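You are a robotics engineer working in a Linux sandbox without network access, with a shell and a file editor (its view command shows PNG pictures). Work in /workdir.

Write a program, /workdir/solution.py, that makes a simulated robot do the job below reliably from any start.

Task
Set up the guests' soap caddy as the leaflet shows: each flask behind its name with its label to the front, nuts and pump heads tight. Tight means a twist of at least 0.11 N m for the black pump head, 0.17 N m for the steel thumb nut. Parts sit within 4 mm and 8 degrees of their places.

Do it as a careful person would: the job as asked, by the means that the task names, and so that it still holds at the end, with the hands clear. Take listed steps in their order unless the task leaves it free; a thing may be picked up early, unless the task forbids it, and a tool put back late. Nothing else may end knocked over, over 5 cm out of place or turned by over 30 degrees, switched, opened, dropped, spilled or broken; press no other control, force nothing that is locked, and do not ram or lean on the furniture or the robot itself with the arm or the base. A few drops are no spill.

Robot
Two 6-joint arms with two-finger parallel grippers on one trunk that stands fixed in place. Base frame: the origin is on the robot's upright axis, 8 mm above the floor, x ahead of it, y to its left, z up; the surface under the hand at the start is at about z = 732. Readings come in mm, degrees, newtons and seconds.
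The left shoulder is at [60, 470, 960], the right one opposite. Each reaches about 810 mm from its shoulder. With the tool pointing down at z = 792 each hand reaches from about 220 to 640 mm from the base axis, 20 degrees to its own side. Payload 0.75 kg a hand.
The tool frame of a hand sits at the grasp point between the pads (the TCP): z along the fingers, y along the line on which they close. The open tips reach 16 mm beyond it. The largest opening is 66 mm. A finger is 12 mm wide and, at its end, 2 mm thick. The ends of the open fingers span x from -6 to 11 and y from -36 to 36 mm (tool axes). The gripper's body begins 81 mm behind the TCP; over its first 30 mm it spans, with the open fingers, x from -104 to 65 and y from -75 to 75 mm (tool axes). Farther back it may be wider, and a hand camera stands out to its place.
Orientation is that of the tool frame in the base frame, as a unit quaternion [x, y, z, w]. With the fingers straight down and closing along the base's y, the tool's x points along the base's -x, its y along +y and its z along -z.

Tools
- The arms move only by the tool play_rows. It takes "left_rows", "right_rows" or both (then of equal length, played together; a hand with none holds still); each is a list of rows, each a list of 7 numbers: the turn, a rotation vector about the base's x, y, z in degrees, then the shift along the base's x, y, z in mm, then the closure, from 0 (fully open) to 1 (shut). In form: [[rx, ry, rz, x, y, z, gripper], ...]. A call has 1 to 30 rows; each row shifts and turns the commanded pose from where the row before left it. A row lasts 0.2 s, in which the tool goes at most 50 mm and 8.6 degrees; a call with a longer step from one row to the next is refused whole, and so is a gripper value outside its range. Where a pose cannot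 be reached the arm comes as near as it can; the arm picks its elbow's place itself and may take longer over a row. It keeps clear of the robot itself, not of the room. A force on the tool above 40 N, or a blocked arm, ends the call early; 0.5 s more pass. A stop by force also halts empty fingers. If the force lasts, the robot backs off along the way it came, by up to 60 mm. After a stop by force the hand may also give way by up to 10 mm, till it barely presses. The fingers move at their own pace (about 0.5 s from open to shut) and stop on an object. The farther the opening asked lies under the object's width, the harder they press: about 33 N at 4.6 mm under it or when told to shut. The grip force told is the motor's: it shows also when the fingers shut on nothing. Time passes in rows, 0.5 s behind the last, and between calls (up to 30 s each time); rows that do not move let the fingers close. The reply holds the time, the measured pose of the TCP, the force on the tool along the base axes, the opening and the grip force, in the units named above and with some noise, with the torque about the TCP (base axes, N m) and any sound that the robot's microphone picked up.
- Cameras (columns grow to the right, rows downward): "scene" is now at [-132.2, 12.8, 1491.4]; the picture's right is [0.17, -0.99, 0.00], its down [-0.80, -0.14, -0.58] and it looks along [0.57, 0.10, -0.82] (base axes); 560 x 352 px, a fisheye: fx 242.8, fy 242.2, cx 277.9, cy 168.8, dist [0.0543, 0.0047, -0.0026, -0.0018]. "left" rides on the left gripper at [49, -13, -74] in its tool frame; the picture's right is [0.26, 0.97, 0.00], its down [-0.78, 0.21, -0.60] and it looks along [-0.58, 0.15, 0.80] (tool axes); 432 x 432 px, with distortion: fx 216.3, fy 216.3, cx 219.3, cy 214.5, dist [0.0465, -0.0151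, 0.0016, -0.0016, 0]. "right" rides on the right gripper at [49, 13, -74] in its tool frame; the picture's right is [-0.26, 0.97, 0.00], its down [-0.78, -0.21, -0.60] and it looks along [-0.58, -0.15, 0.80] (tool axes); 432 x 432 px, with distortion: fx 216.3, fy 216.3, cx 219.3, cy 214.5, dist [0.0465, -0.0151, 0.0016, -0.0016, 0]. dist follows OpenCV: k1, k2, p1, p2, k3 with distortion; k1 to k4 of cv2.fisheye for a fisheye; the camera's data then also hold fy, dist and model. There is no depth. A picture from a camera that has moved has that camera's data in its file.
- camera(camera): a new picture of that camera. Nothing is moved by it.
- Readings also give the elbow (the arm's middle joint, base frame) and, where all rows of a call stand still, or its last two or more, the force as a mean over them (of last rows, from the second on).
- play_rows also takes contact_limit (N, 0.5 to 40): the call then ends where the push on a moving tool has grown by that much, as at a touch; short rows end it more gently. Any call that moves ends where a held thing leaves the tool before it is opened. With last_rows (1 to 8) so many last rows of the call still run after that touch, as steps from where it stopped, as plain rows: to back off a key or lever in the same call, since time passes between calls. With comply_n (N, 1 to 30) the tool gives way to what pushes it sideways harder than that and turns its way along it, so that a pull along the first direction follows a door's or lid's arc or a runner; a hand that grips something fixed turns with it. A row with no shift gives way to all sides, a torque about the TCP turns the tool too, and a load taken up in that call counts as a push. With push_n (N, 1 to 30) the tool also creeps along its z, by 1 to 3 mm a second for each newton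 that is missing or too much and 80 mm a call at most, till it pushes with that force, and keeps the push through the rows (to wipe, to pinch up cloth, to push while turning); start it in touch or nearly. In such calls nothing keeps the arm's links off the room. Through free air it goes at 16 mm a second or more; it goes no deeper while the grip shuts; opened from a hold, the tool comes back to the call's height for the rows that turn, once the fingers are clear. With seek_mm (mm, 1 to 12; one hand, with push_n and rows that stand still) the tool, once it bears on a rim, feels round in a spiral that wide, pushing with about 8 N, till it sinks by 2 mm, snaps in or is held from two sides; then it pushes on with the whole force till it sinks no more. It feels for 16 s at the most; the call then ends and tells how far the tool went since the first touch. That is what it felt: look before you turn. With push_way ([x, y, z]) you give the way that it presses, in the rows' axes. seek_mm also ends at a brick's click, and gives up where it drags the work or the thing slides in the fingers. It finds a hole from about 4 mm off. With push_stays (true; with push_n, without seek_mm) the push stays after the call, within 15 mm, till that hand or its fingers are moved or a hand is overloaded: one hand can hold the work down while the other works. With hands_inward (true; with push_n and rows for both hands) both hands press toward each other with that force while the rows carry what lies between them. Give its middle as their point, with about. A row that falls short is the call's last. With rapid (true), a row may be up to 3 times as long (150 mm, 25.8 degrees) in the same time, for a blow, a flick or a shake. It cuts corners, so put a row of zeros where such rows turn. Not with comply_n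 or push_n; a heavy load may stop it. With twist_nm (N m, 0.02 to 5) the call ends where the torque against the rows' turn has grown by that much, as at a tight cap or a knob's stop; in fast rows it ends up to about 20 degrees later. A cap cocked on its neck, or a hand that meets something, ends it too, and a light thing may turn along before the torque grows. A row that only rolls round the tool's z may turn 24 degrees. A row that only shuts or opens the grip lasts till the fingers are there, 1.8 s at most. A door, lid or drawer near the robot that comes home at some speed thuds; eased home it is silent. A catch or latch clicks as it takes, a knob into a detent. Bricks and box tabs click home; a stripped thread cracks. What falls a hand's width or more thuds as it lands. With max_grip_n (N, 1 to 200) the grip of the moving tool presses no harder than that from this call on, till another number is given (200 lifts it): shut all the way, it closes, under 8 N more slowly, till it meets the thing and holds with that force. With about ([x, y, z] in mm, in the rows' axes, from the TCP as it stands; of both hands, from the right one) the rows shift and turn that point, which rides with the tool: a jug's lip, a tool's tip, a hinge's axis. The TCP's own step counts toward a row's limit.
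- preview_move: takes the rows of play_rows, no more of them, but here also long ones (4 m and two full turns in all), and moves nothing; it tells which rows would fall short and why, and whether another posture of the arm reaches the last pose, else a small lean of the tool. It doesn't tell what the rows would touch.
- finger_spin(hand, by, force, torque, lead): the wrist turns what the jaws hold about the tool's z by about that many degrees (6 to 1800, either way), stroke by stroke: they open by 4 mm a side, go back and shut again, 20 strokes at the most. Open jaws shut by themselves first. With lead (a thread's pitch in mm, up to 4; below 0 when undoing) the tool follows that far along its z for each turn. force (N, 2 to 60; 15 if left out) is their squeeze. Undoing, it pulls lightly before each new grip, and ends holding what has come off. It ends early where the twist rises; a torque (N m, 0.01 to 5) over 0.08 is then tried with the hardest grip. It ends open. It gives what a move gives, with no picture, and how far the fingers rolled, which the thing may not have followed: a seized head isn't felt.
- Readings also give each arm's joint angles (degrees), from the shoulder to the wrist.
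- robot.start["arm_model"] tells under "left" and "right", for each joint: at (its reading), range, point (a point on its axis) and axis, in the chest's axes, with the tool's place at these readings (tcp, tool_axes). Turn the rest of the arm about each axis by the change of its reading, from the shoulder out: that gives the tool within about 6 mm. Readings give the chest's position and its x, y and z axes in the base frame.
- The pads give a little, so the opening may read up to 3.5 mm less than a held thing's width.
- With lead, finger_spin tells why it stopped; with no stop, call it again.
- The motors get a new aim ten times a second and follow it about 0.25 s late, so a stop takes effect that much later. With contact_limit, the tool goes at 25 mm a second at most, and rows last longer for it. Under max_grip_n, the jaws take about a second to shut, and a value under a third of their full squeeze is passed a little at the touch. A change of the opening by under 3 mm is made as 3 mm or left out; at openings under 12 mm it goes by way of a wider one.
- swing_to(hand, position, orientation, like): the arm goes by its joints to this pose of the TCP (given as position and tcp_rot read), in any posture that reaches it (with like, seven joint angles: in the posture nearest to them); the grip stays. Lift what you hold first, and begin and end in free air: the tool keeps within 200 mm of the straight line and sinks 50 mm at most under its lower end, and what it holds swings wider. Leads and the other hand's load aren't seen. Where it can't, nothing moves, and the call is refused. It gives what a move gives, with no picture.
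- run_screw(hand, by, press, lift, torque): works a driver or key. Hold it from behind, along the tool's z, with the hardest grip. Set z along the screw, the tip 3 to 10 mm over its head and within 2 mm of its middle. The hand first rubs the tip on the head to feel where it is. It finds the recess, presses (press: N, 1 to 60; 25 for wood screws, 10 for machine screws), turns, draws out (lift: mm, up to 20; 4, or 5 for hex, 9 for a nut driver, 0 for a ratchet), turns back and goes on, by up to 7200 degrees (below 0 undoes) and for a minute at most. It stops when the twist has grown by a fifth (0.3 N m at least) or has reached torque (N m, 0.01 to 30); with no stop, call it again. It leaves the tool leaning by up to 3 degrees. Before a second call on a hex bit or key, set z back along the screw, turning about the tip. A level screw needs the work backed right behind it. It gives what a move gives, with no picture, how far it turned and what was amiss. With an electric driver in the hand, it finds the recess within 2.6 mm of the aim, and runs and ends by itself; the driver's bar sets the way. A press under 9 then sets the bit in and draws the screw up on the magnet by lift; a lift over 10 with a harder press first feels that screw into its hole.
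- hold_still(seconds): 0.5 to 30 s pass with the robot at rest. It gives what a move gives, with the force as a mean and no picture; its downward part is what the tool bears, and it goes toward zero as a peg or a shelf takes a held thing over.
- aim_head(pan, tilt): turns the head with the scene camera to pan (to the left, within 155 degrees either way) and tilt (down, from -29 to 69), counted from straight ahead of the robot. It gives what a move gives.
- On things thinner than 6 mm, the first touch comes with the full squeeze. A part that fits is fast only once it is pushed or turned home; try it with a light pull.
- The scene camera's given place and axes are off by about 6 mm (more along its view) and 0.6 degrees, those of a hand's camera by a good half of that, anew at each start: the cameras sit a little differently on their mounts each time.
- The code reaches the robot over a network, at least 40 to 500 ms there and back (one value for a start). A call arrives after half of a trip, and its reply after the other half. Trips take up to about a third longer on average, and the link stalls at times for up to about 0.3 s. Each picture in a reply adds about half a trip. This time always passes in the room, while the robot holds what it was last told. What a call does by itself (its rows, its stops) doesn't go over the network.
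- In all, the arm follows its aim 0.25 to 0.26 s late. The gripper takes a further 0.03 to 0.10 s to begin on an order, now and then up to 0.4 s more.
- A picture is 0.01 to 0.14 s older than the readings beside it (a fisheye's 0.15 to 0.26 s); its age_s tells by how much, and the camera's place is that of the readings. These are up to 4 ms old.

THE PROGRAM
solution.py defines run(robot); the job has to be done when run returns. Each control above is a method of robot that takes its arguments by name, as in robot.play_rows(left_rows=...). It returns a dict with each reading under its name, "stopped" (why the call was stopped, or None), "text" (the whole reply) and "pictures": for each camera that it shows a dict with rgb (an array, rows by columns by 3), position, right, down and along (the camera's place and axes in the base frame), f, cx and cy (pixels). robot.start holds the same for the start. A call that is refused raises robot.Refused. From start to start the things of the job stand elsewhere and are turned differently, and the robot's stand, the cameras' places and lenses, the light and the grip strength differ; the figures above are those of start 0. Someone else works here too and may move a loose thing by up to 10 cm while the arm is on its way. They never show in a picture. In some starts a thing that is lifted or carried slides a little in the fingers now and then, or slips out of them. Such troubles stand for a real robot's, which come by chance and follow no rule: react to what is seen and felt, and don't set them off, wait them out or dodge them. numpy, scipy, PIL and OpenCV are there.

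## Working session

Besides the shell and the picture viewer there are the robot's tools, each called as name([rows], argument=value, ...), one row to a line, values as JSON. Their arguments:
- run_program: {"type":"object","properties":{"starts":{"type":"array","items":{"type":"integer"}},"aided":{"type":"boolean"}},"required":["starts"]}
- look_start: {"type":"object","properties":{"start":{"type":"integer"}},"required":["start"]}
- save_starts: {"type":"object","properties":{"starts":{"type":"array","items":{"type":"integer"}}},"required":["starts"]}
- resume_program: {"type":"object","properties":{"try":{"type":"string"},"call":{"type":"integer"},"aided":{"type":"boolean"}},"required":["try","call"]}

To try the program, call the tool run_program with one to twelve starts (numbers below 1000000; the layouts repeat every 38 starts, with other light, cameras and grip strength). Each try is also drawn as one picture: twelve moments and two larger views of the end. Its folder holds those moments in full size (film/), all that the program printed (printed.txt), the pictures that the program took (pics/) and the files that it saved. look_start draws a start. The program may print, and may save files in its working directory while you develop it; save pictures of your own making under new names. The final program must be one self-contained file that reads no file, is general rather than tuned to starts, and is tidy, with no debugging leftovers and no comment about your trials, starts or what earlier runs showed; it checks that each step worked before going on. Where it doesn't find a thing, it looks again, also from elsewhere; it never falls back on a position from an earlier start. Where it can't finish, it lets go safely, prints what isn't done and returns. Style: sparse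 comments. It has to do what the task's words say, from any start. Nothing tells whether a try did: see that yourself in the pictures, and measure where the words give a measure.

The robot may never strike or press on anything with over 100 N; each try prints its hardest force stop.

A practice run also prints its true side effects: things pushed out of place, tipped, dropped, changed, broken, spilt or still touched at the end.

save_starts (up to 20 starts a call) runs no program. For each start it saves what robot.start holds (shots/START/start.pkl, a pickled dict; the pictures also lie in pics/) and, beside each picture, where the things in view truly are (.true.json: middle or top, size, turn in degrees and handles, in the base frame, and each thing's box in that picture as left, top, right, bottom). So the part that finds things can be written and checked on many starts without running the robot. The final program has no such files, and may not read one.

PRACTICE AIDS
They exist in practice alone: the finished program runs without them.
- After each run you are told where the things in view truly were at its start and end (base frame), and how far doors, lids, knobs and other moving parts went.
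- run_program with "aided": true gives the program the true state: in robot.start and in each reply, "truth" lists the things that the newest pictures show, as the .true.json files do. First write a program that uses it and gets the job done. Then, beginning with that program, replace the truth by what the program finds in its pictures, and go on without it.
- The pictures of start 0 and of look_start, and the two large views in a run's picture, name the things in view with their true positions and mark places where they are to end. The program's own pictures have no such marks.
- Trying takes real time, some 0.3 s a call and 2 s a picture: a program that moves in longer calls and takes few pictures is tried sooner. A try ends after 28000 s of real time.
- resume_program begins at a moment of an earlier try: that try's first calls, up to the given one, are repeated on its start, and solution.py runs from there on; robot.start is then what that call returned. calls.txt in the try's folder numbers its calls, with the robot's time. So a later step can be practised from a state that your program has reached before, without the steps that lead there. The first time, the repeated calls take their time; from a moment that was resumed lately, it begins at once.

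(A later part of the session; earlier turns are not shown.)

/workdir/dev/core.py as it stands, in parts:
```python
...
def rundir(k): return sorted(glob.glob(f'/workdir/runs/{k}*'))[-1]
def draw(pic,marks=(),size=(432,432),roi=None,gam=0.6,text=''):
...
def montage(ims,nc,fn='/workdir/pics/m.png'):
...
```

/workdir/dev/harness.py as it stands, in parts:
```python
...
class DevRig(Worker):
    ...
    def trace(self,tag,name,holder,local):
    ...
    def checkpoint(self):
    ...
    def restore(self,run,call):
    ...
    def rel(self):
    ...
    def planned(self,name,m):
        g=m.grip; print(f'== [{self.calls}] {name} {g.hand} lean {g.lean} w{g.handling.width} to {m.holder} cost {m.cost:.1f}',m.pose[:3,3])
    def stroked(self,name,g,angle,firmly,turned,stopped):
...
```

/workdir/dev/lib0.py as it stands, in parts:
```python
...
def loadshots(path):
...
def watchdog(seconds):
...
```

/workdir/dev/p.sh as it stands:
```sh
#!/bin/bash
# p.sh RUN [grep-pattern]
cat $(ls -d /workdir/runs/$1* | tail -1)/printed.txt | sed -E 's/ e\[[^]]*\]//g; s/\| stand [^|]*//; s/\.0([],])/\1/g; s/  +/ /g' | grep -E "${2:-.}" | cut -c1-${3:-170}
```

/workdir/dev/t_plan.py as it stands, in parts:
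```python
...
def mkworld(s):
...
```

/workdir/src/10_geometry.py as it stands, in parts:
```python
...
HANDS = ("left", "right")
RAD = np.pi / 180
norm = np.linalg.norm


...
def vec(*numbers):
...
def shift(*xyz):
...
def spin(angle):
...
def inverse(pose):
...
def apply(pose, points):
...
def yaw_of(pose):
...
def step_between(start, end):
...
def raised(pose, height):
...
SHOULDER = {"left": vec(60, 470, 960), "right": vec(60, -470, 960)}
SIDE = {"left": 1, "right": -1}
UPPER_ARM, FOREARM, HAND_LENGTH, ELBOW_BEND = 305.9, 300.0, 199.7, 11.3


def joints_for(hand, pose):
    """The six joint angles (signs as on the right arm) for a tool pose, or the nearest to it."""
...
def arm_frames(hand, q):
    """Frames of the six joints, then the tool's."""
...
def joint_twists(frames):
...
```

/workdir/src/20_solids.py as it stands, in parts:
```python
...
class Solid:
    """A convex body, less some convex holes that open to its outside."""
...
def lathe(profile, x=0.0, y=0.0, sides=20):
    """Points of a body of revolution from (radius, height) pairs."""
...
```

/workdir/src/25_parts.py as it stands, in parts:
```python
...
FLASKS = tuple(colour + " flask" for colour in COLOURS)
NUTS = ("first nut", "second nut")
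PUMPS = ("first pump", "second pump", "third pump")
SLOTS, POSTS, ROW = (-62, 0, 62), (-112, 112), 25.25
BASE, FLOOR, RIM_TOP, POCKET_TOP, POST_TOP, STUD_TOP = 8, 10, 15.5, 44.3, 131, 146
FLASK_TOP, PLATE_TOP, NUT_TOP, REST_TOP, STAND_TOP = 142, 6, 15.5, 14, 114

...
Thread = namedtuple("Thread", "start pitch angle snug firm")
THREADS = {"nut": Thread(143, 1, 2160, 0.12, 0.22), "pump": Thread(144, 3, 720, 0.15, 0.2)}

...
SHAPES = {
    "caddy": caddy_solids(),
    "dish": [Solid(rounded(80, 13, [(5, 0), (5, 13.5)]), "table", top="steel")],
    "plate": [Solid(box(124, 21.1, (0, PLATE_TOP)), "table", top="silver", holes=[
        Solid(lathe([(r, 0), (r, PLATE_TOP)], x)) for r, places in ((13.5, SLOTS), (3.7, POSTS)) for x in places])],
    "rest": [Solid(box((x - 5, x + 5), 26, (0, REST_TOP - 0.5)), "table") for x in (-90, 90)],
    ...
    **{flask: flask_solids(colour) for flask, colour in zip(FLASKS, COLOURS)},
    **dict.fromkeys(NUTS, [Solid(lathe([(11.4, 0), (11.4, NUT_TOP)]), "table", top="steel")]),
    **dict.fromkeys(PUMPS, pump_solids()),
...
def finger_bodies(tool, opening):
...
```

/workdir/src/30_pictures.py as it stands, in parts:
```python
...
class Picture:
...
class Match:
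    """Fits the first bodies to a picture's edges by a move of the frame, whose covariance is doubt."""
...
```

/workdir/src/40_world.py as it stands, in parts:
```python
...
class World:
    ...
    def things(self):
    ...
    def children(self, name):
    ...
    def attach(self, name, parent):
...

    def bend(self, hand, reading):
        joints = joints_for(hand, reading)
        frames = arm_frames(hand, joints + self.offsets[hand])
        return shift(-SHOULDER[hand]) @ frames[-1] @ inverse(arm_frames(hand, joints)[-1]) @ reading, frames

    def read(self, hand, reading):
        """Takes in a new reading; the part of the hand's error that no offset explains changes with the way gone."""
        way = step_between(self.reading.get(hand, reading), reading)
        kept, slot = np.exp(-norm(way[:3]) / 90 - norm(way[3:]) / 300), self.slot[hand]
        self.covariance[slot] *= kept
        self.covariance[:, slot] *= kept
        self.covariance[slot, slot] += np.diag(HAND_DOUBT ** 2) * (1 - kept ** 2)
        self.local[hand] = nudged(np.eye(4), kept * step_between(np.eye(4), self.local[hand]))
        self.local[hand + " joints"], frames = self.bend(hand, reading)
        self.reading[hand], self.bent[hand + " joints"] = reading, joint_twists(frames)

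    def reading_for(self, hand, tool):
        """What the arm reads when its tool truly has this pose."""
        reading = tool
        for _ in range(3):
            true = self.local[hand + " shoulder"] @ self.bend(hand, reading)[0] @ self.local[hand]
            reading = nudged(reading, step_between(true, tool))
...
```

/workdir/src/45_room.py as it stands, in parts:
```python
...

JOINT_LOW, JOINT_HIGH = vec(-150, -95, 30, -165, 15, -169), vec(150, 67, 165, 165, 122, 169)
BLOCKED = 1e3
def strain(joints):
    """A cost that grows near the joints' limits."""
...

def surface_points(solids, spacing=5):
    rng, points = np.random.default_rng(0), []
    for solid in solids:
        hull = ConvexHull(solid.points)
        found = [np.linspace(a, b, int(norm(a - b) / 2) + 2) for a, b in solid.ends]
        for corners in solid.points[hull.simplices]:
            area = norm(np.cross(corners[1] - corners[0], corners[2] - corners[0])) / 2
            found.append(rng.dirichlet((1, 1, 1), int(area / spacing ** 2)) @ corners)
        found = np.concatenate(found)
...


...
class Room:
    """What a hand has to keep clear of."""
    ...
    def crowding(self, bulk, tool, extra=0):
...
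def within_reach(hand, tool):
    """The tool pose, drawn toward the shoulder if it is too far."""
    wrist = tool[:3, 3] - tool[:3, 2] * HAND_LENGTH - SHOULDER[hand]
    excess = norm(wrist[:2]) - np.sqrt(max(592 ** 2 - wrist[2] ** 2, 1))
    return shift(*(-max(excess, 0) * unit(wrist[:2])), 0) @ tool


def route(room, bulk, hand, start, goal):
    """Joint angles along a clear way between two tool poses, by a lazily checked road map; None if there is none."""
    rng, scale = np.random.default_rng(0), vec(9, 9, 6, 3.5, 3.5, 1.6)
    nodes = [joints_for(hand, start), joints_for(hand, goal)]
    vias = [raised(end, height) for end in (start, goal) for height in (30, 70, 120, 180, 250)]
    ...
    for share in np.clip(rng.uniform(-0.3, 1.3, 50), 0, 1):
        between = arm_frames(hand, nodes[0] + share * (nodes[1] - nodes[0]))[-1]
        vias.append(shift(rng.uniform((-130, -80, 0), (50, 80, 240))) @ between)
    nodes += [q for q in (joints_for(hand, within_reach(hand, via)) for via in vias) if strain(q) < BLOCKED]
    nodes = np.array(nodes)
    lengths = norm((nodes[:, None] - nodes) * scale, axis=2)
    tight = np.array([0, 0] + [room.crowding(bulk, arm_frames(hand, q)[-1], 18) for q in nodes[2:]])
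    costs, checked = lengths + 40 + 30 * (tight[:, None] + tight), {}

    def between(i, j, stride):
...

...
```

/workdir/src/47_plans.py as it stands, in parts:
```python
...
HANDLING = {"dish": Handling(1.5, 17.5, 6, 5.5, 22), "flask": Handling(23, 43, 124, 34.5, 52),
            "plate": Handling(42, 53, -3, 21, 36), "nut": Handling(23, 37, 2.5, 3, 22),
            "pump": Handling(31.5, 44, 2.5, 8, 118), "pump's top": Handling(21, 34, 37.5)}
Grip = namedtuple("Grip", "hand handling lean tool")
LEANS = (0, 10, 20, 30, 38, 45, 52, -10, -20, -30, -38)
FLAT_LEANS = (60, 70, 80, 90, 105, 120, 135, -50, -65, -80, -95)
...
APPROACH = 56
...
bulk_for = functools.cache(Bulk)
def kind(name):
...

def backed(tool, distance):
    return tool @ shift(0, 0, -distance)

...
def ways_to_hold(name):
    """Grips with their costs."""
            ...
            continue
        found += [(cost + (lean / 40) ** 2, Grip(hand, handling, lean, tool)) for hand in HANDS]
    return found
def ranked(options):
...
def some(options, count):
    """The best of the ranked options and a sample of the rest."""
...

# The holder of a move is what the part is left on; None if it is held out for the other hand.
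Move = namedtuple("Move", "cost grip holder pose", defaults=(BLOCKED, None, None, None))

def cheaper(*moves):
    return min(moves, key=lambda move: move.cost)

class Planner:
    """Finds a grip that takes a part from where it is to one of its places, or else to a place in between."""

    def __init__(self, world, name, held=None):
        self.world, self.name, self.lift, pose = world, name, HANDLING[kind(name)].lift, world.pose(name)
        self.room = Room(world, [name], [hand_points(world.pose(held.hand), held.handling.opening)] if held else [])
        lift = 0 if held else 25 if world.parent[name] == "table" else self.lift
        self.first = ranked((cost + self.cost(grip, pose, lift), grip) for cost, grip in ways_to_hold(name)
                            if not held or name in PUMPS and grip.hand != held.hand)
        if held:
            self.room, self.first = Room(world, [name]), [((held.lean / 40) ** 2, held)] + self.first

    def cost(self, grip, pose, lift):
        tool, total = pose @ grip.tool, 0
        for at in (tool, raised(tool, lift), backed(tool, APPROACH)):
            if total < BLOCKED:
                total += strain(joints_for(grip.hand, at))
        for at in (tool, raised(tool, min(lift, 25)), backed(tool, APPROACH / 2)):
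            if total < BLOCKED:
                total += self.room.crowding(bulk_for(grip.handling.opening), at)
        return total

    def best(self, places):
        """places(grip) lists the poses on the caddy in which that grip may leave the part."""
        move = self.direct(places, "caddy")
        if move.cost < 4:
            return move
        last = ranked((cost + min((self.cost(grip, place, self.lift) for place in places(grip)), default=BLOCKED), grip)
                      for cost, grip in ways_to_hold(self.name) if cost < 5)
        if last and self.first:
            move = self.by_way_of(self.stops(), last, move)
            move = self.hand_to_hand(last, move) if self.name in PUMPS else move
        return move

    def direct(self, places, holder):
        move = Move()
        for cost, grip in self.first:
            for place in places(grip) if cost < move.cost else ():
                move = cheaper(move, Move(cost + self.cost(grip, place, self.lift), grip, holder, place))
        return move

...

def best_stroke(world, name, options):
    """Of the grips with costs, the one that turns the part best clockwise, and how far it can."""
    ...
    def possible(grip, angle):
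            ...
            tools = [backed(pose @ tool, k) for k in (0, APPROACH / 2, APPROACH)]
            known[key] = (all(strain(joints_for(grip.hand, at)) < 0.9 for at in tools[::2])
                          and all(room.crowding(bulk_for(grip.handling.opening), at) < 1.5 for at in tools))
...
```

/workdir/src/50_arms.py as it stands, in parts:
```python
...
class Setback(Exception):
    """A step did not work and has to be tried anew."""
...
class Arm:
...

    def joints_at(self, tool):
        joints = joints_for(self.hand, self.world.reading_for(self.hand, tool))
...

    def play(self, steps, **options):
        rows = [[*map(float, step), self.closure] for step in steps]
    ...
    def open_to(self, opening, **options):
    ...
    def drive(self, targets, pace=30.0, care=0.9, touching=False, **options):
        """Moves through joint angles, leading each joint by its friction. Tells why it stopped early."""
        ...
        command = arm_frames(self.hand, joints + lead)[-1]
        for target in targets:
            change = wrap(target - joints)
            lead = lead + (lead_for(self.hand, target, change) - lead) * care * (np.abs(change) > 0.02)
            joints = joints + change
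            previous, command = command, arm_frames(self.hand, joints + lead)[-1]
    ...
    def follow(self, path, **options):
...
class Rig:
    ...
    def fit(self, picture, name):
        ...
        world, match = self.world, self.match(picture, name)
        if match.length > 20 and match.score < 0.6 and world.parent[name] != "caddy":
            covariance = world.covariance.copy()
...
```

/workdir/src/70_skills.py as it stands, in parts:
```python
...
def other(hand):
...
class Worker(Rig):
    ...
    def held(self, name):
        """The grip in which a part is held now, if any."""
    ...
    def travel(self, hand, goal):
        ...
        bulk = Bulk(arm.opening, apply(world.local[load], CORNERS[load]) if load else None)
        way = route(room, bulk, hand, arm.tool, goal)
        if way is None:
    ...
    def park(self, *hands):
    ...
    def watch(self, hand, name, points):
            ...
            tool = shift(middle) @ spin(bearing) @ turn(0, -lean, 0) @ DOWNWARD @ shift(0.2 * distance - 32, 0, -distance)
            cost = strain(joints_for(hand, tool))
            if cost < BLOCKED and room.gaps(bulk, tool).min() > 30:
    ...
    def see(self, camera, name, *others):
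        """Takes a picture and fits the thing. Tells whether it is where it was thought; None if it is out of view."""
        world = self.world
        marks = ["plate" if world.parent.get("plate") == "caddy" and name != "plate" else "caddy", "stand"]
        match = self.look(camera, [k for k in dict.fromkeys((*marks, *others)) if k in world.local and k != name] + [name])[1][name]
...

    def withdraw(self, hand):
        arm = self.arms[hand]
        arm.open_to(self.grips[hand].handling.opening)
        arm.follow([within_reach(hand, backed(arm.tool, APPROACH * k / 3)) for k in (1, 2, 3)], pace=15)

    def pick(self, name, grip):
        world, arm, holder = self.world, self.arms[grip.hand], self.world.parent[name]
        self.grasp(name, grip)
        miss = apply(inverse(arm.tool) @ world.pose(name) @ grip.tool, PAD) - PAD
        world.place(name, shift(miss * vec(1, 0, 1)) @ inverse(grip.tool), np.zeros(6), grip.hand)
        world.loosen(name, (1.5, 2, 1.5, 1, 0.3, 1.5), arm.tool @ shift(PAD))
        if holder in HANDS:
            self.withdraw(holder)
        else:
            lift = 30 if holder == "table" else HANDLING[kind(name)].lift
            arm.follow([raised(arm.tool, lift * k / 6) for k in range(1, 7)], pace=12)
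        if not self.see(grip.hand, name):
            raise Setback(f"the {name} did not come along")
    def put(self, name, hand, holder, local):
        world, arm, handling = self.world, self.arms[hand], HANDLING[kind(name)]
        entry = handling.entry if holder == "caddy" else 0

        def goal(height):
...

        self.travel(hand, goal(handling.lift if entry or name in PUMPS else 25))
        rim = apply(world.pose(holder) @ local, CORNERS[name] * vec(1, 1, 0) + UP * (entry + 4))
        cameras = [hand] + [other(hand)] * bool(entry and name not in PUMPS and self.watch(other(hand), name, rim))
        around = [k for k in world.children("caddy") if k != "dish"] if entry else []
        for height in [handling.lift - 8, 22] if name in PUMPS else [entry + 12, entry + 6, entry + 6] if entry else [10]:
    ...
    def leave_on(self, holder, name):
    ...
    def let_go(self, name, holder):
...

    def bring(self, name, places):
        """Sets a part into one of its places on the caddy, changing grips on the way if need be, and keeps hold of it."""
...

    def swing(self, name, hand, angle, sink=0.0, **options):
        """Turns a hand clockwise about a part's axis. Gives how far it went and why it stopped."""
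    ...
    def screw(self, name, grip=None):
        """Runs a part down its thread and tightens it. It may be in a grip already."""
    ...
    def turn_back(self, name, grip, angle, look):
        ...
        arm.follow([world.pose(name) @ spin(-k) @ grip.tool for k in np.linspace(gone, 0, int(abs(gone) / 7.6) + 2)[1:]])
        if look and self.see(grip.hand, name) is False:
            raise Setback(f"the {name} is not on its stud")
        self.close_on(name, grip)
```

```bash
cd /workdir; python - <<'E'
p='/workdir/src/47_plans.py'; s=open(p).read()
a=s.index('# The holder of a move'); b=s.index('def cheaper')
s=s[:a]+s[b:]
s=s.replace('''LEANS = (0''','''Move = namedtuple("Move", "cost grip holder local final", defaults=(BLOCKED, None, None, None, False))
LEANS = (0''',1)
s=s.replace("(cost + (lean / 40) ** 2, Grip","(cost + (lean / 40) ** 2 + 1.5 * (lean in FLAT_LEANS), Grip")
a=s.index('class Planner'); b=s.index('def best_stroke')
s=s[:a]+'''class Planner:
    """Finds a grip that takes a part from where it is to its seat, or else to a place in between."""

    def __init__(self, world, name, held=None):
        self.world, self.name, self.room = world, name, Room(world, [name])
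        here = Move(0, None, world.parent[name], world.local[name])
        self.first = [(0, held)] if held else ranked((cost + self.cost(grip, here), grip) for cost, grip in ways_to_hold(name))

    def cost(self, grip, place):
        pose = self.world.pose(place.holder) @ place.local
        tool, total, lift = pose @ grip.tool, place.cost, lift_from(place.holder, self.name)
        for at in (tool, raised(tool, lift), backed(tool, APPROACH)):
            if total < BLOCKED:
                total += strain(joints_for(grip.hand, at))
        for at in (tool, raised(tool, 25), backed(tool, APPROACH / 2)):
            if total < BLOCKED:
                total += self.room.crowding(bulk_for(grip.handling.opening), at)
        if place.final and kind(self.name) in THREADS:
            total += min(strain(joints_for(grip.hand, pose @ spin(-45) @ grip.tool)), 0.5 if self.name in PUMPS else 3)
        return total

    def direct(self, places, grips=None, bound=BLOCKED):
        move = Move(bound)
        for cost, grip in self.first if grips is None else grips:
            for place in places:
                if cost + place.cost < move.cost:
                    move = cheaper(move, place._replace(cost=cost + self.cost(grip, place), grip=grip))
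        return move

    def best(self, seats):
        move = self.direct(seats)
        if move.cost < 3 or not self.first:
            return move
        last = ranked((self.direct(seats, [option]).cost, option[1]) for option in ways_to_hold(self.name) if option[0] < 5)
        for stop in self.stops() if last else ():
            there = self.direct([stop], some(self.first, 7), move.cost - last[0][0] - 0.3)
            onward = self.direct([stop._replace(cost=0)], some(last, 7), move.cost - there.cost) if there.grip else there
            if onward.grip:
                move = there._replace(cost=there.cost + onward.cost)
        return move

    def stops(self):
        """Where the part can be left for a while."""
        world, name = self.world, self.name
        if name == "plate" and "rest" in world.local:
            return [Move(4, None, "rest", shift(0, y, REST_TOP) @ spin(yaw)) for y in (0, -14, 14) for yaw in (0, 180)]
        if name not in PUMPS:
            return self.free_spots(np.eye(4))
        holes = [("stand", shift(x, 0, STAND_TOP)) for x in SLOTS] + [(flask, shift(0, 0, THREADS["pump"].start)) for flask in FLASKS]
        others = [world.pose(thing)[:3, 3] for thing in world.things() if thing != name]
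        return [Move(2 + (holder != "stand") / 2, None, holder, hole @ spin(yaw)) for holder, hole in holes if holder in world.local
                and norm(others - (world.pose(holder) @ hole)[:3, 3], axis=1).min() > 20 for yaw in range(0, 360, 20)]

    def free_spots(self, attitude):
        """Places on the bare table, which cost more close to other things."""
        tree, outline, found = cKDTree(self.room.points[::3, :2]), POINTS[self.name][::7], []
        yaws = range(0, 360, 360 if self.name in NUTS else 45)
        for x, y, yaw in itertools.product(range(260, 520, 35), range(-350, 351, 35), yaws):
            spot = shift(x, y, 0) @ spin(yaw) @ attitude
            gap = tree.query(apply(spot, outline)[:, :2], distance_upper_bound=60)[0].min()
            if gap > 18:
                found.append(Move(2.5 + max(50 - gap, 0) / 15 + abs(y) / 400, None, "table", spot))
        return ranked(found)


'''+s[b:]
s=s.replace('''def backed(''','''def lift_from(holder, name):
    return 28 if holder in ("table", "rest") else HANDLING[kind(name)].lift


def backed(''')
open(p,'w').write(s)
p='/workdir/src/25_parts.py'; s=open(p).read()
s=s.replace('Thread(144,','Thread(134,')
open(p,'w').write(s)
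p='/workdir/src/50_arms.py'; s=open(p).read()
s=s.replace('and world.parent[name] != "caddy":','and world.parent[name] in ("table", "rest", *HANDS):')
open(p,'w').write(s)
p='/workdir/src/70_skills.py'; s=open(p).read()
s=s.replace('''        if holder in HANDS:
            self.withdraw(holder)
        else:
            lift = 30 if holder == "table" else HANDLING[kind(name)].lift
            arm.follow([raised(arm.tool, lift * k / 6) for k in range(1, 7)], pace=12)
''','''        start, lift = arm.tool, lift_from(holder, name)
        if holder in FLASKS:
            self.swing(name, grip.hand, -3, -9, touching=True, pace=3)
            self.trace("pulled", name, holder, np.eye(4)); self.rel()
        arm.follow([raised(start, lift * k / 6) for k in range(1, 7)], pace=12)
''')
s=s.replace('''entry = handling.entry if holder == "caddy" else 0''','''entry = handling.entry if holder in ("caddy", *FLASKS) else 0''')
s=s.replace('''goal(handling.lift if entry or name in PUMPS else 25)''','''goal(lift_from(holder, name))''')
s=s.replace('''[k for k in world.children("caddy") if k != "dish"] if entry''','''[k for k in world.children("caddy") if k != "dish"] + ["caddy"] if entry''')
a=s.index('    def bring('); b=s.index('    def swing(')
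s=s[:a]+'''    def bring(self, name, seats):
        """Sets a part into one of its seats, changing grips on the way if need be, and keeps hold of it."""
        for _ in range(4):
            move = Planner(self.world, name, self.held(name)).best(seats)
            if not move.grip:
                raise Setback(f"no grip takes the {name} to its place")
            self.planned(name, move)
            self.park(other(move.grip.hand))
            if not self.held(name):
                self.pick(name, move.grip)
            self.put(name, move.grip.hand, move.holder, move.local)
            if move.final:
                return
            self.let_go(name, move.holder)
            self.see(move.grip.hand, name)
        raise Setback(f"the {name} does not get to its place")

'''+s[b:]
open(p,'w').write(s)
p='/workdir/dev/harness.py'; s=open(p).read()
s=s.replace("m.pose[:3,3])","m.local[:3,3],round(yaw_of(m.local)),m.final)")
open(p,'w').write(s)
E
cat > dev/t_pp.py <<'E'
from t_plan import *
for s in eval(sys.argv[1]):
    w=mkworld(s); C=w.pose('caddy'); out=[]; t0=time.time()
    def go(n,seats,tag):
        t=tag+':'
        for i in range(4):
            m=Planner(w,n).best(seats); g=m.grip
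            if not g: t+='NONE'; break
            t+=f'{g.hand[0]}{g.lean}{"T"*(g.handling.width==21)}/{m.cost:.0f}'
            if m.final: break
            t+='>'+m.holder[:2]+'>'; w.place(n,m.local,np.ones(6),m.holder)
        out.append(t); w.place(n,seats[0].local,np.ones(6),seats[0].holder)
    if 'stand' not in w.local: w.place('stand',w.local[PUMPS[1]]@shift(0,0,-114),np.ones(6),'table')
    P=sorted([p for p in PUMPS if p in w.local],key=lambda p:-w.pose(p)[1,3])
    for p in P: w.attach(p,'stand')
    L=[('dish','caddy',[shift(0,-31.1,10)@spin(y) for y in(0,180)])]+[(f,'caddy',[shift(x,ROW,10)]) for f,x in zip(FLASKS,SLOTS)][::-1]+[('plate','caddy',[shift(0,ROW,POST_TOP)@spin(y) for y in(0,180)])]
    L+=[(n,'caddy',[shift(x,ROW,143)@spin(y) for y in range(0,360,30)]) for n,x in zip(NUTS,POSTS)]+[(n,f,[shift(0,0,134)]) for n,f in zip(P,FLASKS[::1 if C[1,0]<0 else -1])]
    for n,h,locs in L:
        if n in w.local: go(n,[Move(0,None,h,l,True) for l in locs],kind(n)[:2])
    print(s,' '.join(k for k in out if '>' in k or 'NONE' in k or int(k.split('/')[-1])>2),f'{time.time()-t0:.0f}s',flush=True)
E
timeout 570 python dev/t_pp.py "range(0,19)" > /tmp/a & timeout 570 python dev/t_pp.py "range(19,38)" > /tmp/b; wait; cat /tmp/a /tmp/b
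cat > solution.py <<'E'
import sys; sys.path.insert(0,'/workdir/dev')
from harness import *
def run(robot):
    watchdog(2400)
    rig=DevRig(robot); w=rig.world; rig.restore('021',258)
    for p in PUMPS: w.attach(p,'stand')
    L=[(n,'caddy',[shift(x,ROW,143)@spin(y) for y in range(0,360,30)]) for n,x in zip(NUTS,POSTS)]+[(n,f,[shift(0,0,134)]) for n,f in zip(PUMPS,FLASKS)]
    for n,h,locs in L:
        rig.bring(n,[Move(0,None,h,l,True) for l in locs]); g=rig.held(n); rig.leave_on(h,n); rig.turned[n]=0; rig.park(other(g.hand)); rig.checkpoint()
        rig.screw(n,g)
        for k in HANDS: rig.see(k,n)
        rig.trace('left',n,h,locs[0]); rig.park(*HANDS); rig.rel(); rig.checkpoint()
E
```

```text
0 di:NONE fl:l0/3>ta>l20/0 nu:r0/3>ta>l20/0 pu:r0/5>st>r52/3 pu:r0/3>st>r38/1 6s
1 di:l-20/3 pl:r-30/3 2s
2 pu:r52T/5>or>l10/0 pu:r52/7>or>l20/0 3s
3 pu:r45/6>or>l30/1 pu:r70/5 pu:r52/3 3s
4  2s
5 pu:r38T/3 2s
6 pu:r0/6>st>r52/2 2s
7 pu:r80T/14>or>l38/1 pu:r80T/11>or>l45/2 pu:r70/6 2s
8  2s
9  2s
10 fl:l20/4>ta>r10/0 pu:r52/4>te>l10/0 pu:r-20/4>or>l30/1 4s
11 pu:r52/5>or>l30/1 pu:r60/5 3s
12 fl:l0/3>ta>r10/0 3s
13 pl:l10/6 2s
14 pu:r38/6>or>l38/1 pu:r52T/3 3s
15 nu:r0/2>ta>l0/0 pu:r52T/3 3s
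16 pu:r45/4>te>l0/0 pu:r45/3 3s
17  2s
18 di:l-10/4>ta>l-10/0 fl:l0/3>ta>l30/1 nu:r0/3>ta>l10/0 pu:r60T/6 4s
19 fl:l30/4>ta>r30/1 pu:r0/4>st>r45/2 4s
20 pu:r45/6>or>l30/1 pu:r60/9>or>l30/1 pu:r60/4 3s
21 nu:r0/3>ta>l20/0 pu:r52/8>te>l45/2 pu:r30/5>st>r45/2 4s
22 pu:r38/5>or>l30/1 pu:r80T/7 3s
23 pu:r-30/4>or>l30/1 2s
24 di:l0/4>ta>r10/0 3s
25 fl:l10/3>ta>r20/0 pu:r52T/3 3s
26 fl:l0/3>ta>r20/0 pu:r52T/3 3s
27 di:l0/3>ta>r-10/0 fl:l0/3>ta>r10/0 fl:l20/4>ta>r30/1 pu:r0/4>st>r52/2 pu:r45/3 4s
28 nu:r0/3>ta>l0/0 pu:r52/5>or>l30/1 pu:r52T/5 4s
29 nu:r0/2>ta>l0/0 pu:r60/8>or>l38/2 pu:r70/6 4s
30 di:l38/3 fl:l0/3>ta>r20/0 2s
31 pu:r30/4>or>l20/0 pu:r52T/3 3s
32 pu:r38/5>or>l38/1 pu:r52/4 2s
33 nu:r52/3 2s
34 nu:r52/5 pu:r52/5 3s
35 pu:r45/6>or>l45/1 2s
36 nu:r30/3>ta>l0/0 pu:r52T/5 pu:r38T/3 3s
37 di:l0/4>ta>r0/0 fl:l38/5>ta>r20/1 3s
```

resume_program(try="021_start34", call=258, aided=true)

```text
start 34: the program crashed; ended at 446 s after 11 calls; force stops 0; side effects: caddy nut is still touched; picture: runs/028_start34/film.png
truly, at the start (base frame, mm): black bottle caddy middle [417.0, 27.0, 810.0], turned -89.0 degrees; steel drip dish middle [554.0, 308.0, 744.0], turned 65.0 degrees; teal shampoo flask middle [431.0, 326.0, 808.0], turned -109.0 degrees; pink conditioner flask middle [525.0, 449.0, 808.0], turned -116.0 degrees; orange shower gel flask middle [331.0, 259.0, 808.0], turned 41.0 degrees; silver lock plate middle [239.0, 15.0, 754.0], turned -93.0 degrees; steel thumb nut middle [443.0, -138.0, 745.0], turned -40.0 degrees; steel thumb nut middle [347.0, -292.0, 745.0], turned -5.0 degrees; black pump head middle [426.0, -210.0, 826.0], turned -86.0 degrees; black pump head middle [430.0, -271.0, 826.0], turned -86.0 degrees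; black pump head middle [434.0, -333.0, 826.0], turned -86.0 degrees; grey drying stand middle [437.0, -271.0, 794.0], turned -86.0 degrees; grey plate rest middle [239.0, 15.0, 744.0], turned -93.0 degrees
truly, at the end (base frame, mm): black bottle caddy middle [417.0, 27.0, 810.0], turned -89.0 degrees; steel drip dish middle [386.0, 28.0, 754.0], turned -89.0 degrees; teal shampoo flask middle [441.0, 90.0, 818.0], turned -90.0 degrees; pink conditioner flask middle [443.0, 28.0, 818.0], turned -88.0 degrees; orange shower gel flask middle [444.0, -34.0, 818.0], turned -89.0 degrees; silver lock plate middle [442.0, 27.0, 871.0], turned 91.0 degrees; steel thumb nut middle [447.0, -136.0, 774.0], turned -41.0 degrees; black pump head middle [426.0, -210.0, 826.0], turned -86.0 degrees; black pump head middle [430.0, -271.0, 826.0], turned -86.0 degrees; black pump head middle [434.0, -333.0, 826.0], turned -86.0 degrees; grey drying stand middle [437.0, -271.0, 794.0], turned -86.0 degrees; grey plate rest middle [239.0, 15.0, 744.0], turned -93.0 degrees; notebook middle [715.0, -291.0, 744.0], turned -10.0 degrees
== [258] first nut right lean 52 w23 to caddy cost 4.7 [-112.    25.2  143. ] 150 True
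#0 [261] right  stand 0.48/340/2.9 | first  0.62/86/2.1 e[-0.  -7.3  2.   0. ]
#1 [263] right  stand 0.46/362/1.8 | first  0.65/82/1.9 e[-0.1 -8.8  2.3  0.1]
#2 [265] right  stand 0.52/312/1.3 | first  0.59/100/2.5 e[ -0.2 -10.9   3.6   0.1]
#3 [269] right  stand 0.70/213/2.7 | first  0.44/72/3.1 e[  0.4 -12.5   1.8   0.4]
Traceback (most recent call last):
  File "solution.py", line 9, in run
    rig.bring(n,[Move(0,None,h,l,True) for l in locs]); g=rig.held(n); rig.leave_on(h,n); rig.turned[n]=0; rig.park(other(g.hand)); rig.checkpoint()
    ~~~~~~~~~^^^^^^^^^^^^^^^^^^^^^^^^^^^^^^^^^^^^^^^^^
  File "/workdir/src/70_skills.py", line 164, in bring
    self.put(name, move.grip.hand, move.holder, move.local)
    ~~~~~~~~^^^^^^^^^^^^^^^^^^^^^^^^^^^^^^^^^^^^^^^^^^^^^^^
  File "/workdir/src/70_skills.py", line 118, in put
    self.travel(hand, goal(lift_from(holder, name)))
    ~~~~~~~~~~~^^^^^^^^^^^^^^^^^^^^^^^^^^^^^^^^^^^^^
  File "/workdir/src/70_skills.py", line 33, in travel
    stopped = arm.follow([arm_frames(hand, joints)[-1] for joints in way], pace=25 if load else 35)
  File "/workdir/src/50_arms.py", line 74, in follow
    return self.drive([self.joints_at(tool) for tool in path], **options)
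                       ~~~~~~~~~~~~~~^^^^^^
  File "/workdir/src/50_arms.py", line 35, in joints_at
    raise Setback(f"the {self.hand} hand cannot reach so far")
core.Setback: the right hand cannot reach so far
```

```bash
cd /workdir; python - <<'E'
import re
p='/workdir/src/40_world.py'; s=open(p).read()
a=s.index('    def bend('); b=s.index('    def read(')
s=s[:a]+s[b:]
a=s.index('        self.local[hand + " joints"], frames = self.bend')
s=s[:a]+'''        joints = joints_for(hand, reading)
        frames = arm_frames(hand, joints + self.offsets[hand])
        self.local[hand + " joints"] = shift(-SHOULDER[hand]) @ frames[-1] @ inverse(arm_frames(hand, joints)[-1]) @ reading
        self.reading[hand], self.bent[hand + " joints"] = reading, joint_twists(frames)

    def joints_at(self, hand, tool):
        """What the joints read when the tool truly has this pose."""
        plain = shift(SHOULDER[hand]) @ inverse(self.local[hand + " shoulder"]) @ tool @ inverse(self.local[hand])
        return joints_for(hand, plain) - self.offsets[hand]

    def tool_at(self, hand, joints):
        plain = arm_frames(hand, joints + self.offsets[hand])[-1]
        return self.local[hand + " shoulder"] @ shift(-SHOULDER[hand]) @ plain @ self.local[hand]

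    def strain(self, hand, tool):
        """A cost that grows near the joints' limits."""
        joints = self.joints_at(hand, tool)
        margin = np.minimum(joints - JOINT_LOW, JOINT_HIGH - joints)
        return BLOCKED if margin.min() < 0 else np.sum(np.maximum(1 - margin / vec(5, 6, 16, 10, 10, 6), 0) ** 2)
'''
open(p,'w').write(s)
p='/workdir/src/10_geometry.py'; s=open(p).read()
s=s.replace('''199.7, 11.3
''','''199.7, 11.3
JOINT_LOW, JOINT_HIGH = vec(-150, -95, 32, -165, 15, -167), vec(150, 67, 165, 165, 121, 167)
''').replace('RAD = np.pi / 180\n','RAD = np.pi / 180\nBLOCKED = 1e3\n')
open(p,'w').write(s)
p='/workdir/src/45_room.py'; s=open(p).read()
a=s.index('JOINT_LOW, JOINT_HIGH'); b=s.index('def surface_points'); s=s[:a]+s[b:]
s=s.replace('def route(room, bulk, hand, start, goal):','def route(world, room, bulk, hand, goal):').replace('between two tool poses','to a tool pose')
s=s.replace('''    rng, scale = np.random.default_rng(0), vec(9, 9, 6, 3.5, 3.5, 1.6)
    nodes = [joints_for(hand, start), joints_for(hand, goal)]''','''    rng, scale, start = np.random.default_rng(0), vec(9, 9, 6, 3.5, 3.5, 1.6), world.pose(hand)
    nodes = [world.joints_at(hand, start), world.joints_at(hand, goal)]''')
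s=s.replace('arm_frames(hand, nodes[0] + share * (nodes[1] - nodes[0]))[-1]','world.tool_at(hand, nodes[0] + share * (nodes[1] - nodes[0]))')
s=s.replace('''    nodes += [q for q in (joints_for(hand, within_reach(hand, via)) for via in vias) if strain(q) < BLOCKED]
    nodes = np.array(nodes)''','''    vias = [within_reach(hand, via) for via in vias]
    nodes = np.array(nodes + [world.joints_at(hand, via) for via in vias if world.strain(hand, via) < BLOCKED])''')
s=s.replace('arm_frames(hand, q)[-1]','world.tool_at(hand, q)').replace('592 ** 2','584 ** 2')
open(p,'w').write(s)
p='/workdir/src/50_arms.py'; s=open(p).read()
a=s.index('    def joints_at'); b=s.index('    def play'); s=s[:a]+s[b:]
s=s.replace('[self.joints_at(tool) for','[self.world.joints_at(self.hand, tool) for')
s=s.replace('''        for target in targets:
''','''        for target in targets:
            if target[2] < min(JOINT_LOW[2] - 12, joints[2]):
                raise Setback(f"the {self.hand} hand cannot reach so far")
''')
open(p,'w').write(s)
p='/workdir/src/47_plans.py'; s=open(p).read()
a=s.index('        for at in (tool, raised(tool, lift), backed'); b=s.index('        return total')
s=s[:a]+'''        back = APPROACH * (not place.final or kind(self.name) in THREADS)
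        for at in (tool, raised(tool, lift), backed(tool, back)):
            if total < BLOCKED:
                total += 2 * self.world.strain(grip.hand, at)
        for at in (tool, raised(tool, 25), backed(tool, back / 2)):
            if total < BLOCKED:
                total += self.room.crowding(bulk_for(grip.handling.opening), at)
        if place.final and kind(self.name) in THREADS:
            total += min(self.world.strain(grip.hand, pose @ spin(-45) @ grip.tool), 0.5 if self.name in PUMPS else 3)
'''+s[b:]
s=s.replace('strain(joints_for(grip.hand, at)) < 0.9','world.strain(grip.hand, at) < 0.9')
open(p,'w').write(s)
p='/workdir/src/70_skills.py'; s=open(p).read()
s=s.replace('route(room, bulk, hand, arm.tool, goal)','route(world, room, bulk, hand, goal)').replace('arm.follow([arm_frames(hand, joints)[-1] for joints in way], ','arm.drive(way, ')
s=s.replace('strain(joints_for(hand, tool))','world.strain(hand, tool)')
a=s.index('    def withdraw'); b=s.index('    def pick')
s=s[:a]+'''    def withdraw(self, hand):
        """Opens the jaws and draws them back along the fingers, or upward where there is more room."""
        arm, opening, room = self.arms[hand], self.grips[hand].handling.opening, Room(self.world)
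        arm.open_to(opening)
        ways = [[within_reach(hand, away(arm.tool, APPROACH * k / 4)) for k in (1, 2, 3, 4)] for away in (backed, raised)]
        along, upward = (sum(room.crowding(bulk_for(opening), tool) for tool in way) for way in ways)
        arm.follow(ways[int(upward + 1 < along)], pace=15)

'''+s[b:]
open(p,'w').write(s)
E
timeout 570 python dev/t_pp.py "[0,7,18,21]" > /tmp/a & timeout 570 python dev/t_pp.py "[20,27,29,34]" > /tmp/b; wait; cat /tmp/a /tmp/b
```

```text
0 di:l0/10>ta>r45/7 fl:l0/3>ta>l30/1 pl:r30/3 nu:r0/3>ta>l20/0 pu:r0/5>st>r52/3 pu:r0/3>st>r38/1 8s
7 pu:r70T/12>or>l38/1 pu:r-80T/14>or>l38T/2 pu:r70/7 3s
18 di:l-10/4>ta>l20/0 fl:l0/3>ta>l30/1 nu:r0/3>ta>l10/0 pu:r70T/6 6s
21 nu:r0/3>ta>l30/1 pu:r38T/8>or>l52/2 pu:r38/5>st>r52/2 6s
20 pu:l70T/7 pu:r38/12>st>r52/7>or>l30/1 pu:r60/5 5s
27 di:l0/3>ta>r-10/0 fl:l0/3>ta>r10/0 fl:l20/3>ta>r30/1 nu:l52/3 pu:r0/4>st>r52/2 pu:r52/3 6s
29 nu:r0/2>ta>l0/0 pu:r-80T/10 pu:r70/6 5s
34 nu:r52/7 pu:r60T/6 4s
```

resume_program(try="021_start34", call=258, aided=true)

```text
start 34: the program crashed; ended at 748 s after 124 calls; force stops 0; side effects: caddy nut is still touched; picture: runs/029_start34/film.png
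truly, at the start (base frame, mm): black bottle caddy middle [417.0, 27.0, 810.0], turned -89.0 degrees; steel drip dish middle [554.0, 308.0, 744.0], turned 65.0 degrees; teal shampoo flask middle [431.0, 326.0, 808.0], turned -109.0 degrees; pink conditioner flask middle [525.0, 449.0, 808.0], turned -116.0 degrees; orange shower gel flask middle [331.0, 259.0, 808.0], turned 41.0 degrees; silver lock plate middle [239.0, 15.0, 754.0], turned -93.0 degrees; steel thumb nut middle [443.0, -138.0, 745.0], turned -40.0 degrees; steel thumb nut middle [347.0, -292.0, 745.0], turned -5.0 degrees; black pump head middle [426.0, -210.0, 826.0], turned -86.0 degrees; black pump head middle [430.0, -271.0, 826.0], turned -86.0 degrees; black pump head middle [434.0, -333.0, 826.0], turned -86.0 degrees; grey drying stand middle [437.0, -271.0, 794.0], turned -86.0 degrees; grey plate rest middle [239.0, 15.0, 744.0], turned -93.0 degrees
truly, at the end (base frame, mm): black bottle caddy middle [418.0, 28.0, 810.0], turned -89.0 degrees; steel drip dish middle [386.0, 28.0, 754.0], turned -89.0 degrees; teal shampoo flask middle [442.0, 90.0, 818.0], turned -90.0 degrees; pink conditioner flask middle [443.0, 28.0, 818.0], turned -89.0 degrees; orange shower gel flask middle [444.0, -33.0, 818.0], turned -89.0 degrees; silver lock plate middle [443.0, 27.0, 871.0], turned 91.0 degrees; steel thumb nut middle [440.0, 140.0, 882.0], turned -7.0 degrees; steel thumb nut middle [347.0, -292.0, 745.0], turned -5.0 degrees; black pump head middle [426.0, -210.0, 826.0], turned -86.0 degrees; black pump head middle [430.0, -271.0, 826.0], turned -86.0 degrees; black pump head middle [434.0, -333.0, 826.0], turned -86.0 degrees; grey plate rest middle [239.0, 15.0, 744.0], turned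 -93.0 degrees; soap caddy leaflet middle [742.0, 339.0, 870.0], turned -96.0 degrees; grey drying stand middle [437.0, -271.0, 794.0], turned -86.0 degrees
.3] [-2.1, -4.7, 7.5] 22.7
CHECKPOINT 297 491.9
  [298] stroke first nut r52 w22.7  7/8 sum 7  Tz 0.24 F [-1.6, -10.8, -0.7] pad [-6.2 -3.1  9.5]
#10 [304] left  plate 0.79/356/1.0 | first  0.74/158/2.7 e[10.1  3.3  0.8  0.2]
  [310] stroke first nut l0 w22.7  242/242 sum 249  Tz 0.04 F [-8.6, 4.4, 2.5] pad [-0.8 -0.2 10.2]
  [317] stroke first nut l0 w22.7  243/242 sum 492  Tz 0.06 F [-10.9, 7.5, 1.7] pad [-1.7  0.3 10.9]
  [325] stroke first nut l0 w22.7  242/242 sum 734  Tz 0.08 F [-8.0, 5.8, 1.0] pad [-1.4  0.2  9.5]
#11 [329] left  plate 0.71/336/1.4 | first  0.55/242/4.9 e[16.1  2.6  0.9 -2.1]
  [335] stroke first nut l0 w22.7  243/242 sum 977  Tz 0.06 F [-9.6, 7.7, -0.3] pad [-0.4  0.1 11.8]
  [343] stroke first nut l0 w22.9  242/242 sum 1219  Tz 0.05 F [-7.8, 6.6, -0.4] pad [-1.2  0.3 11.6]
  [351] stroke first nut l0 w22.9  242/242 sum 1462  Tz 0.07 F [-7.8, 5.9, 0.5] pad [-1.   0.1 10.2]
#12 [355] left  plate 0.71/417/0.6 | first  0.38/244/2.3 e[18.3  2.5  0.9  0.1]
  [361] stroke first nut l0 w22.9  243/242 sum 1704  Tz 0.0 F [-9.8, 6.8, 1.0] pad [-0.5  0.5 11.9]
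  [367] stroke first nut l0 w22.9  243/242 sum 1947  Tz 0.07 F [-10.4, 7.2, 2.2] pad [-0.4  0.3 10.3]
  [375] stroke first nut l0 w22.9  226/242 sum 2173 STOP Tz -0.16 F [-0.6, -0.4, 4.4] pad [-1.   0.3 11. ]
#13 [379] left  plate 0.69/340/1.5 | first  0.36/216/2.4 e[2.  3.2 1.1 0.4]
Traceback (most recent call last):
  File "solution.py", line 10, in run
    rig.screw(n,g)
    ~~~~~~~~~^^^^^
  File "/workdir/src/70_skills.py", line 208, in screw
    stopped = self.stroke(name, grip, min(angle, 28) if snug else angle, snug)
  File "/workdir/src/70_skills.py", line 189, in stroke
    self.stroked(name, grip, angle, firmly, turned, stopped)
    ~~~~~~~~~~~~^^^^^^^^^^^^^^^^^^^^^^^^^^^^^^^^^^^^^^^^^^^^
  File "/workdir/dev/harness.py", line 54, in stroked
    print(f'  [{self.calls}] stroke {name} {h[0]}{g.lean} w{r[h+"_grip_width"]} {"FIRM"*firmly} {turned:.0f}/{angle:.0f} sum {self.turned[name]:.0f} {"STOP"*bool(stopped)} Tz {r[h+"_torque"][2]} F',r[h+'_wrist_force'],'pad',apply(inverse(w.pose(name))@w.pose(h),PAD))
                                                                                 ~~~~~~^~~~~~~
TypeError: can't multiply sequence by non-int of type 'numpy.bool'
```

```bash
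cd /workdir; sed -i 's/"FIRM"\*firmly/"FIRM"*bool(firmly)/' dev/harness.py; dev/p.sh 029 | head -18;  timeout 100 python dev/show.py 029 "[2,3,8,9,10,11,12,13]" 380 4 c
```

```text
== [258] first nut right lean 52 w23 to caddy cost 6.8 [-112. 25.2 143. ] 90 True
#0 [261] right stand 0.55/328/3.0 | first 0.63/82/2.3
#1 [264] right stand 0.52/352/1.2 | first 0.63/82/1.3
#2 [266] right stand 0.51/309/1.9 | first 0.49/98/0.9
#3 [271] right stand 0.74/204/1.6 | first 0.45/86/3.3
#4 [275] right plate 0.62/307/3.3 | teal f 0.58/220/5.9 | caddy 0.51/105/1.2 | first 0.35/87/0.8
#5 [276] left plate 0.78/183/2.1 | teal f 0.73/170/2.7 | pink f 0.45/81/1.2 | orange 0.71/81/0.8 | caddy 0.48/672/3.1 | first 0.53/60/1.6
#6 [279] right plate 0.62/341/2.6 | teal f 0.55/249/3.0 | caddy 0.62/135/1.6 | first 0.00/0/0.0
#7 [280] left plate 0.75/166/0.9 | teal f 0.73/138/1.4 | pink f 0.51/74/0.5 | orange 0.71/57/0.4 | caddy 0.49/661/1.7 | first 0.59/63/3.4
#8 [285] right plate 0.68/362/1.9 | teal f 0.49/314/1.2 | caddy 0.55/155/0.9 | first 0.38/92/2.1
#9 [286] left plate 0.77/132/0.6 | teal f 0.75/134/1.0 | pink f 0.46/58/0.4 | orange 0.70/40/0.2 | caddy 0.51/664/1.2 | first 0.48/68/1.6
 [295] lowered first nut [ 0.7 0.3 0.2 0.1 -1.3 0.3] [-2.1, -4.7, 7.5] 22.7
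CHECKPOINT 297 491.9
 [298] stroke first nut r52 w22.7 7/8 sum 7 Tz 0.24 F [-1.6, -10.8, -0.7] pad [-6.2 -3.1 9.5]
#10 [304] left plate 0.79/356/1.0 | first 0.74/158/2.7
 [310] stroke first nut l0 w22.7 242/242 sum 249 Tz 0.04 F [-8.6, 4.4, 2.5] pad [-0.8 -0.2 10.2]
 [317] stroke first nut l0 w22.7 243/242 sum 492 Tz 0.06 F [-10.9, 7.5, 1.7] pad [-1.7 0.3 10.9]
 [325] stroke first nut l0 w22.7 242/242 sum 734 Tz 0.08 F [-8, 5.8, 1] pad [-1.4 0.2 9.5]
14
```

View /workdir/pics/m.png

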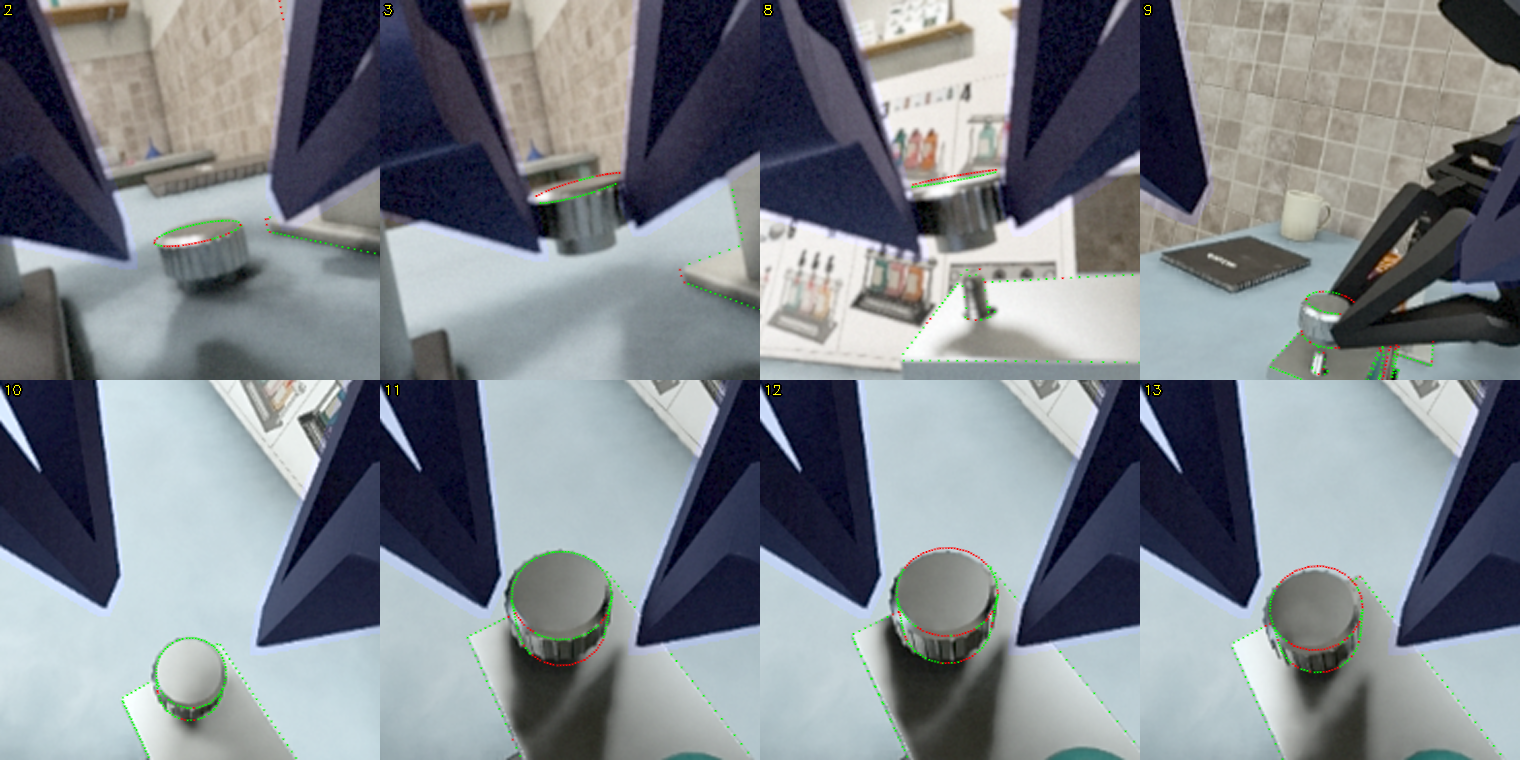

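```bash
cd /workdir; python - <<'E'
p='/workdir/src/25_parts.py'; s=open(p).read()
s=s.replace('''[Solid(lathe([(11.4, 0), (11.4, NUT_TOP)]), "table", top="steel")]),''','''[Solid(lathe([(11.5, 6), (11.5, NUT_TOP - 1), (10.7, NUT_TOP)]), "knurl", top="steel"),
                           Solid(lathe([(7.3, 0), (7.3, 6.5)]), "post")]),''').replace('142, 6, 15.5, 14','142, 6, 16, 14')
open(p,'w').write(s)
p='/workdir/src/20_solids.py'; s=open(p).read()
s=s.replace('''    "post"''','''    "knurl": (0.2, 0.59, -0.1, 0),
    "post"''')
open(p,'w').write(s)
p='/workdir/src/70_skills.py'; s=open(p).read()
s=s.replace('''        if look and self.see(grip.hand, name) is False:
            raise Setback(f"the {name} is not on its stud")''','''        if look and self.see(grip.hand, "plate", name) is False:
            raise Setback("the plate is not where it was")''')
s=s.replace('''"plate" if world.parent.get("plate") == "caddy" and name != "plate" else "caddy"''','''"plate" if self.turned else "caddy"''')
open(p,'w').write(s)
E
cat > dev/g_nut.py <<'E'
from core import *
S=loadshots(rundir('029')+'/shots.pkl'); ims=[]
for s in S:
    p=Picture(s['hand'],s['pic']); p.free=s['free'].astype(np.float32); p.pose=s['pose']; n=NUTS[0]; P=s['poses']
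    bodies=[(SHAPES[k],P[k]) for k in sorted([k for k in P if k in SHAPES],key=lambda k:k!=n)]+finger_bodies(P[other(s['hand'])],22.7)
    m=Match(p,bodies,P[n],np.diag(vec(.5,.5,.1,3,3,2)**2)); print(s['n'],s['hand'],f'{m.score:.2f} {m.length:.0f}',step_between(P[n],m.pose)[3:])
    if s['n'] in(0,2,3,4,8,9,10,12): ims.append(draw(p,[(m.outline.pixels,m.agreement)],(200,200),m.outline.pixels))
montage(ims,8)
E
timeout 100 python dev/g_nut.py
```

```text
0 right 0.63 140 [ 2.  -0.5  0.1]
1 right 0.61 140 [ 1.9 -0.7  0.1]
2 right 0.61 168 [ 2.3 -1.2 -0.5]
3 right 0.38 135 [5.8 0.2 0.8]
4 right 0.27 138 [5.1 4.2 0.6]
5 left 0.73 76 [ 2.9 -0.2 -3.6]
6 right 0.40 135 [ 7.5  4.  -2.8]
7 left 0.64 75 [ 0.6  2.1 -0.8]
8 right 0.35 135 [ 4.1  1.1 -2.3]
9 left 0.72 74 [ 1.1  2.4 -1.3]
10 left 0.77 114 [-1.5 -1.5  4.6]
11 left 0.67 170 [-1.1 -1.2  2.2]
12 left 0.70 168 [-1.7 -1.2 -0.2]
13 left 0.65 152 [-1.9 -1.  -0.7]
```

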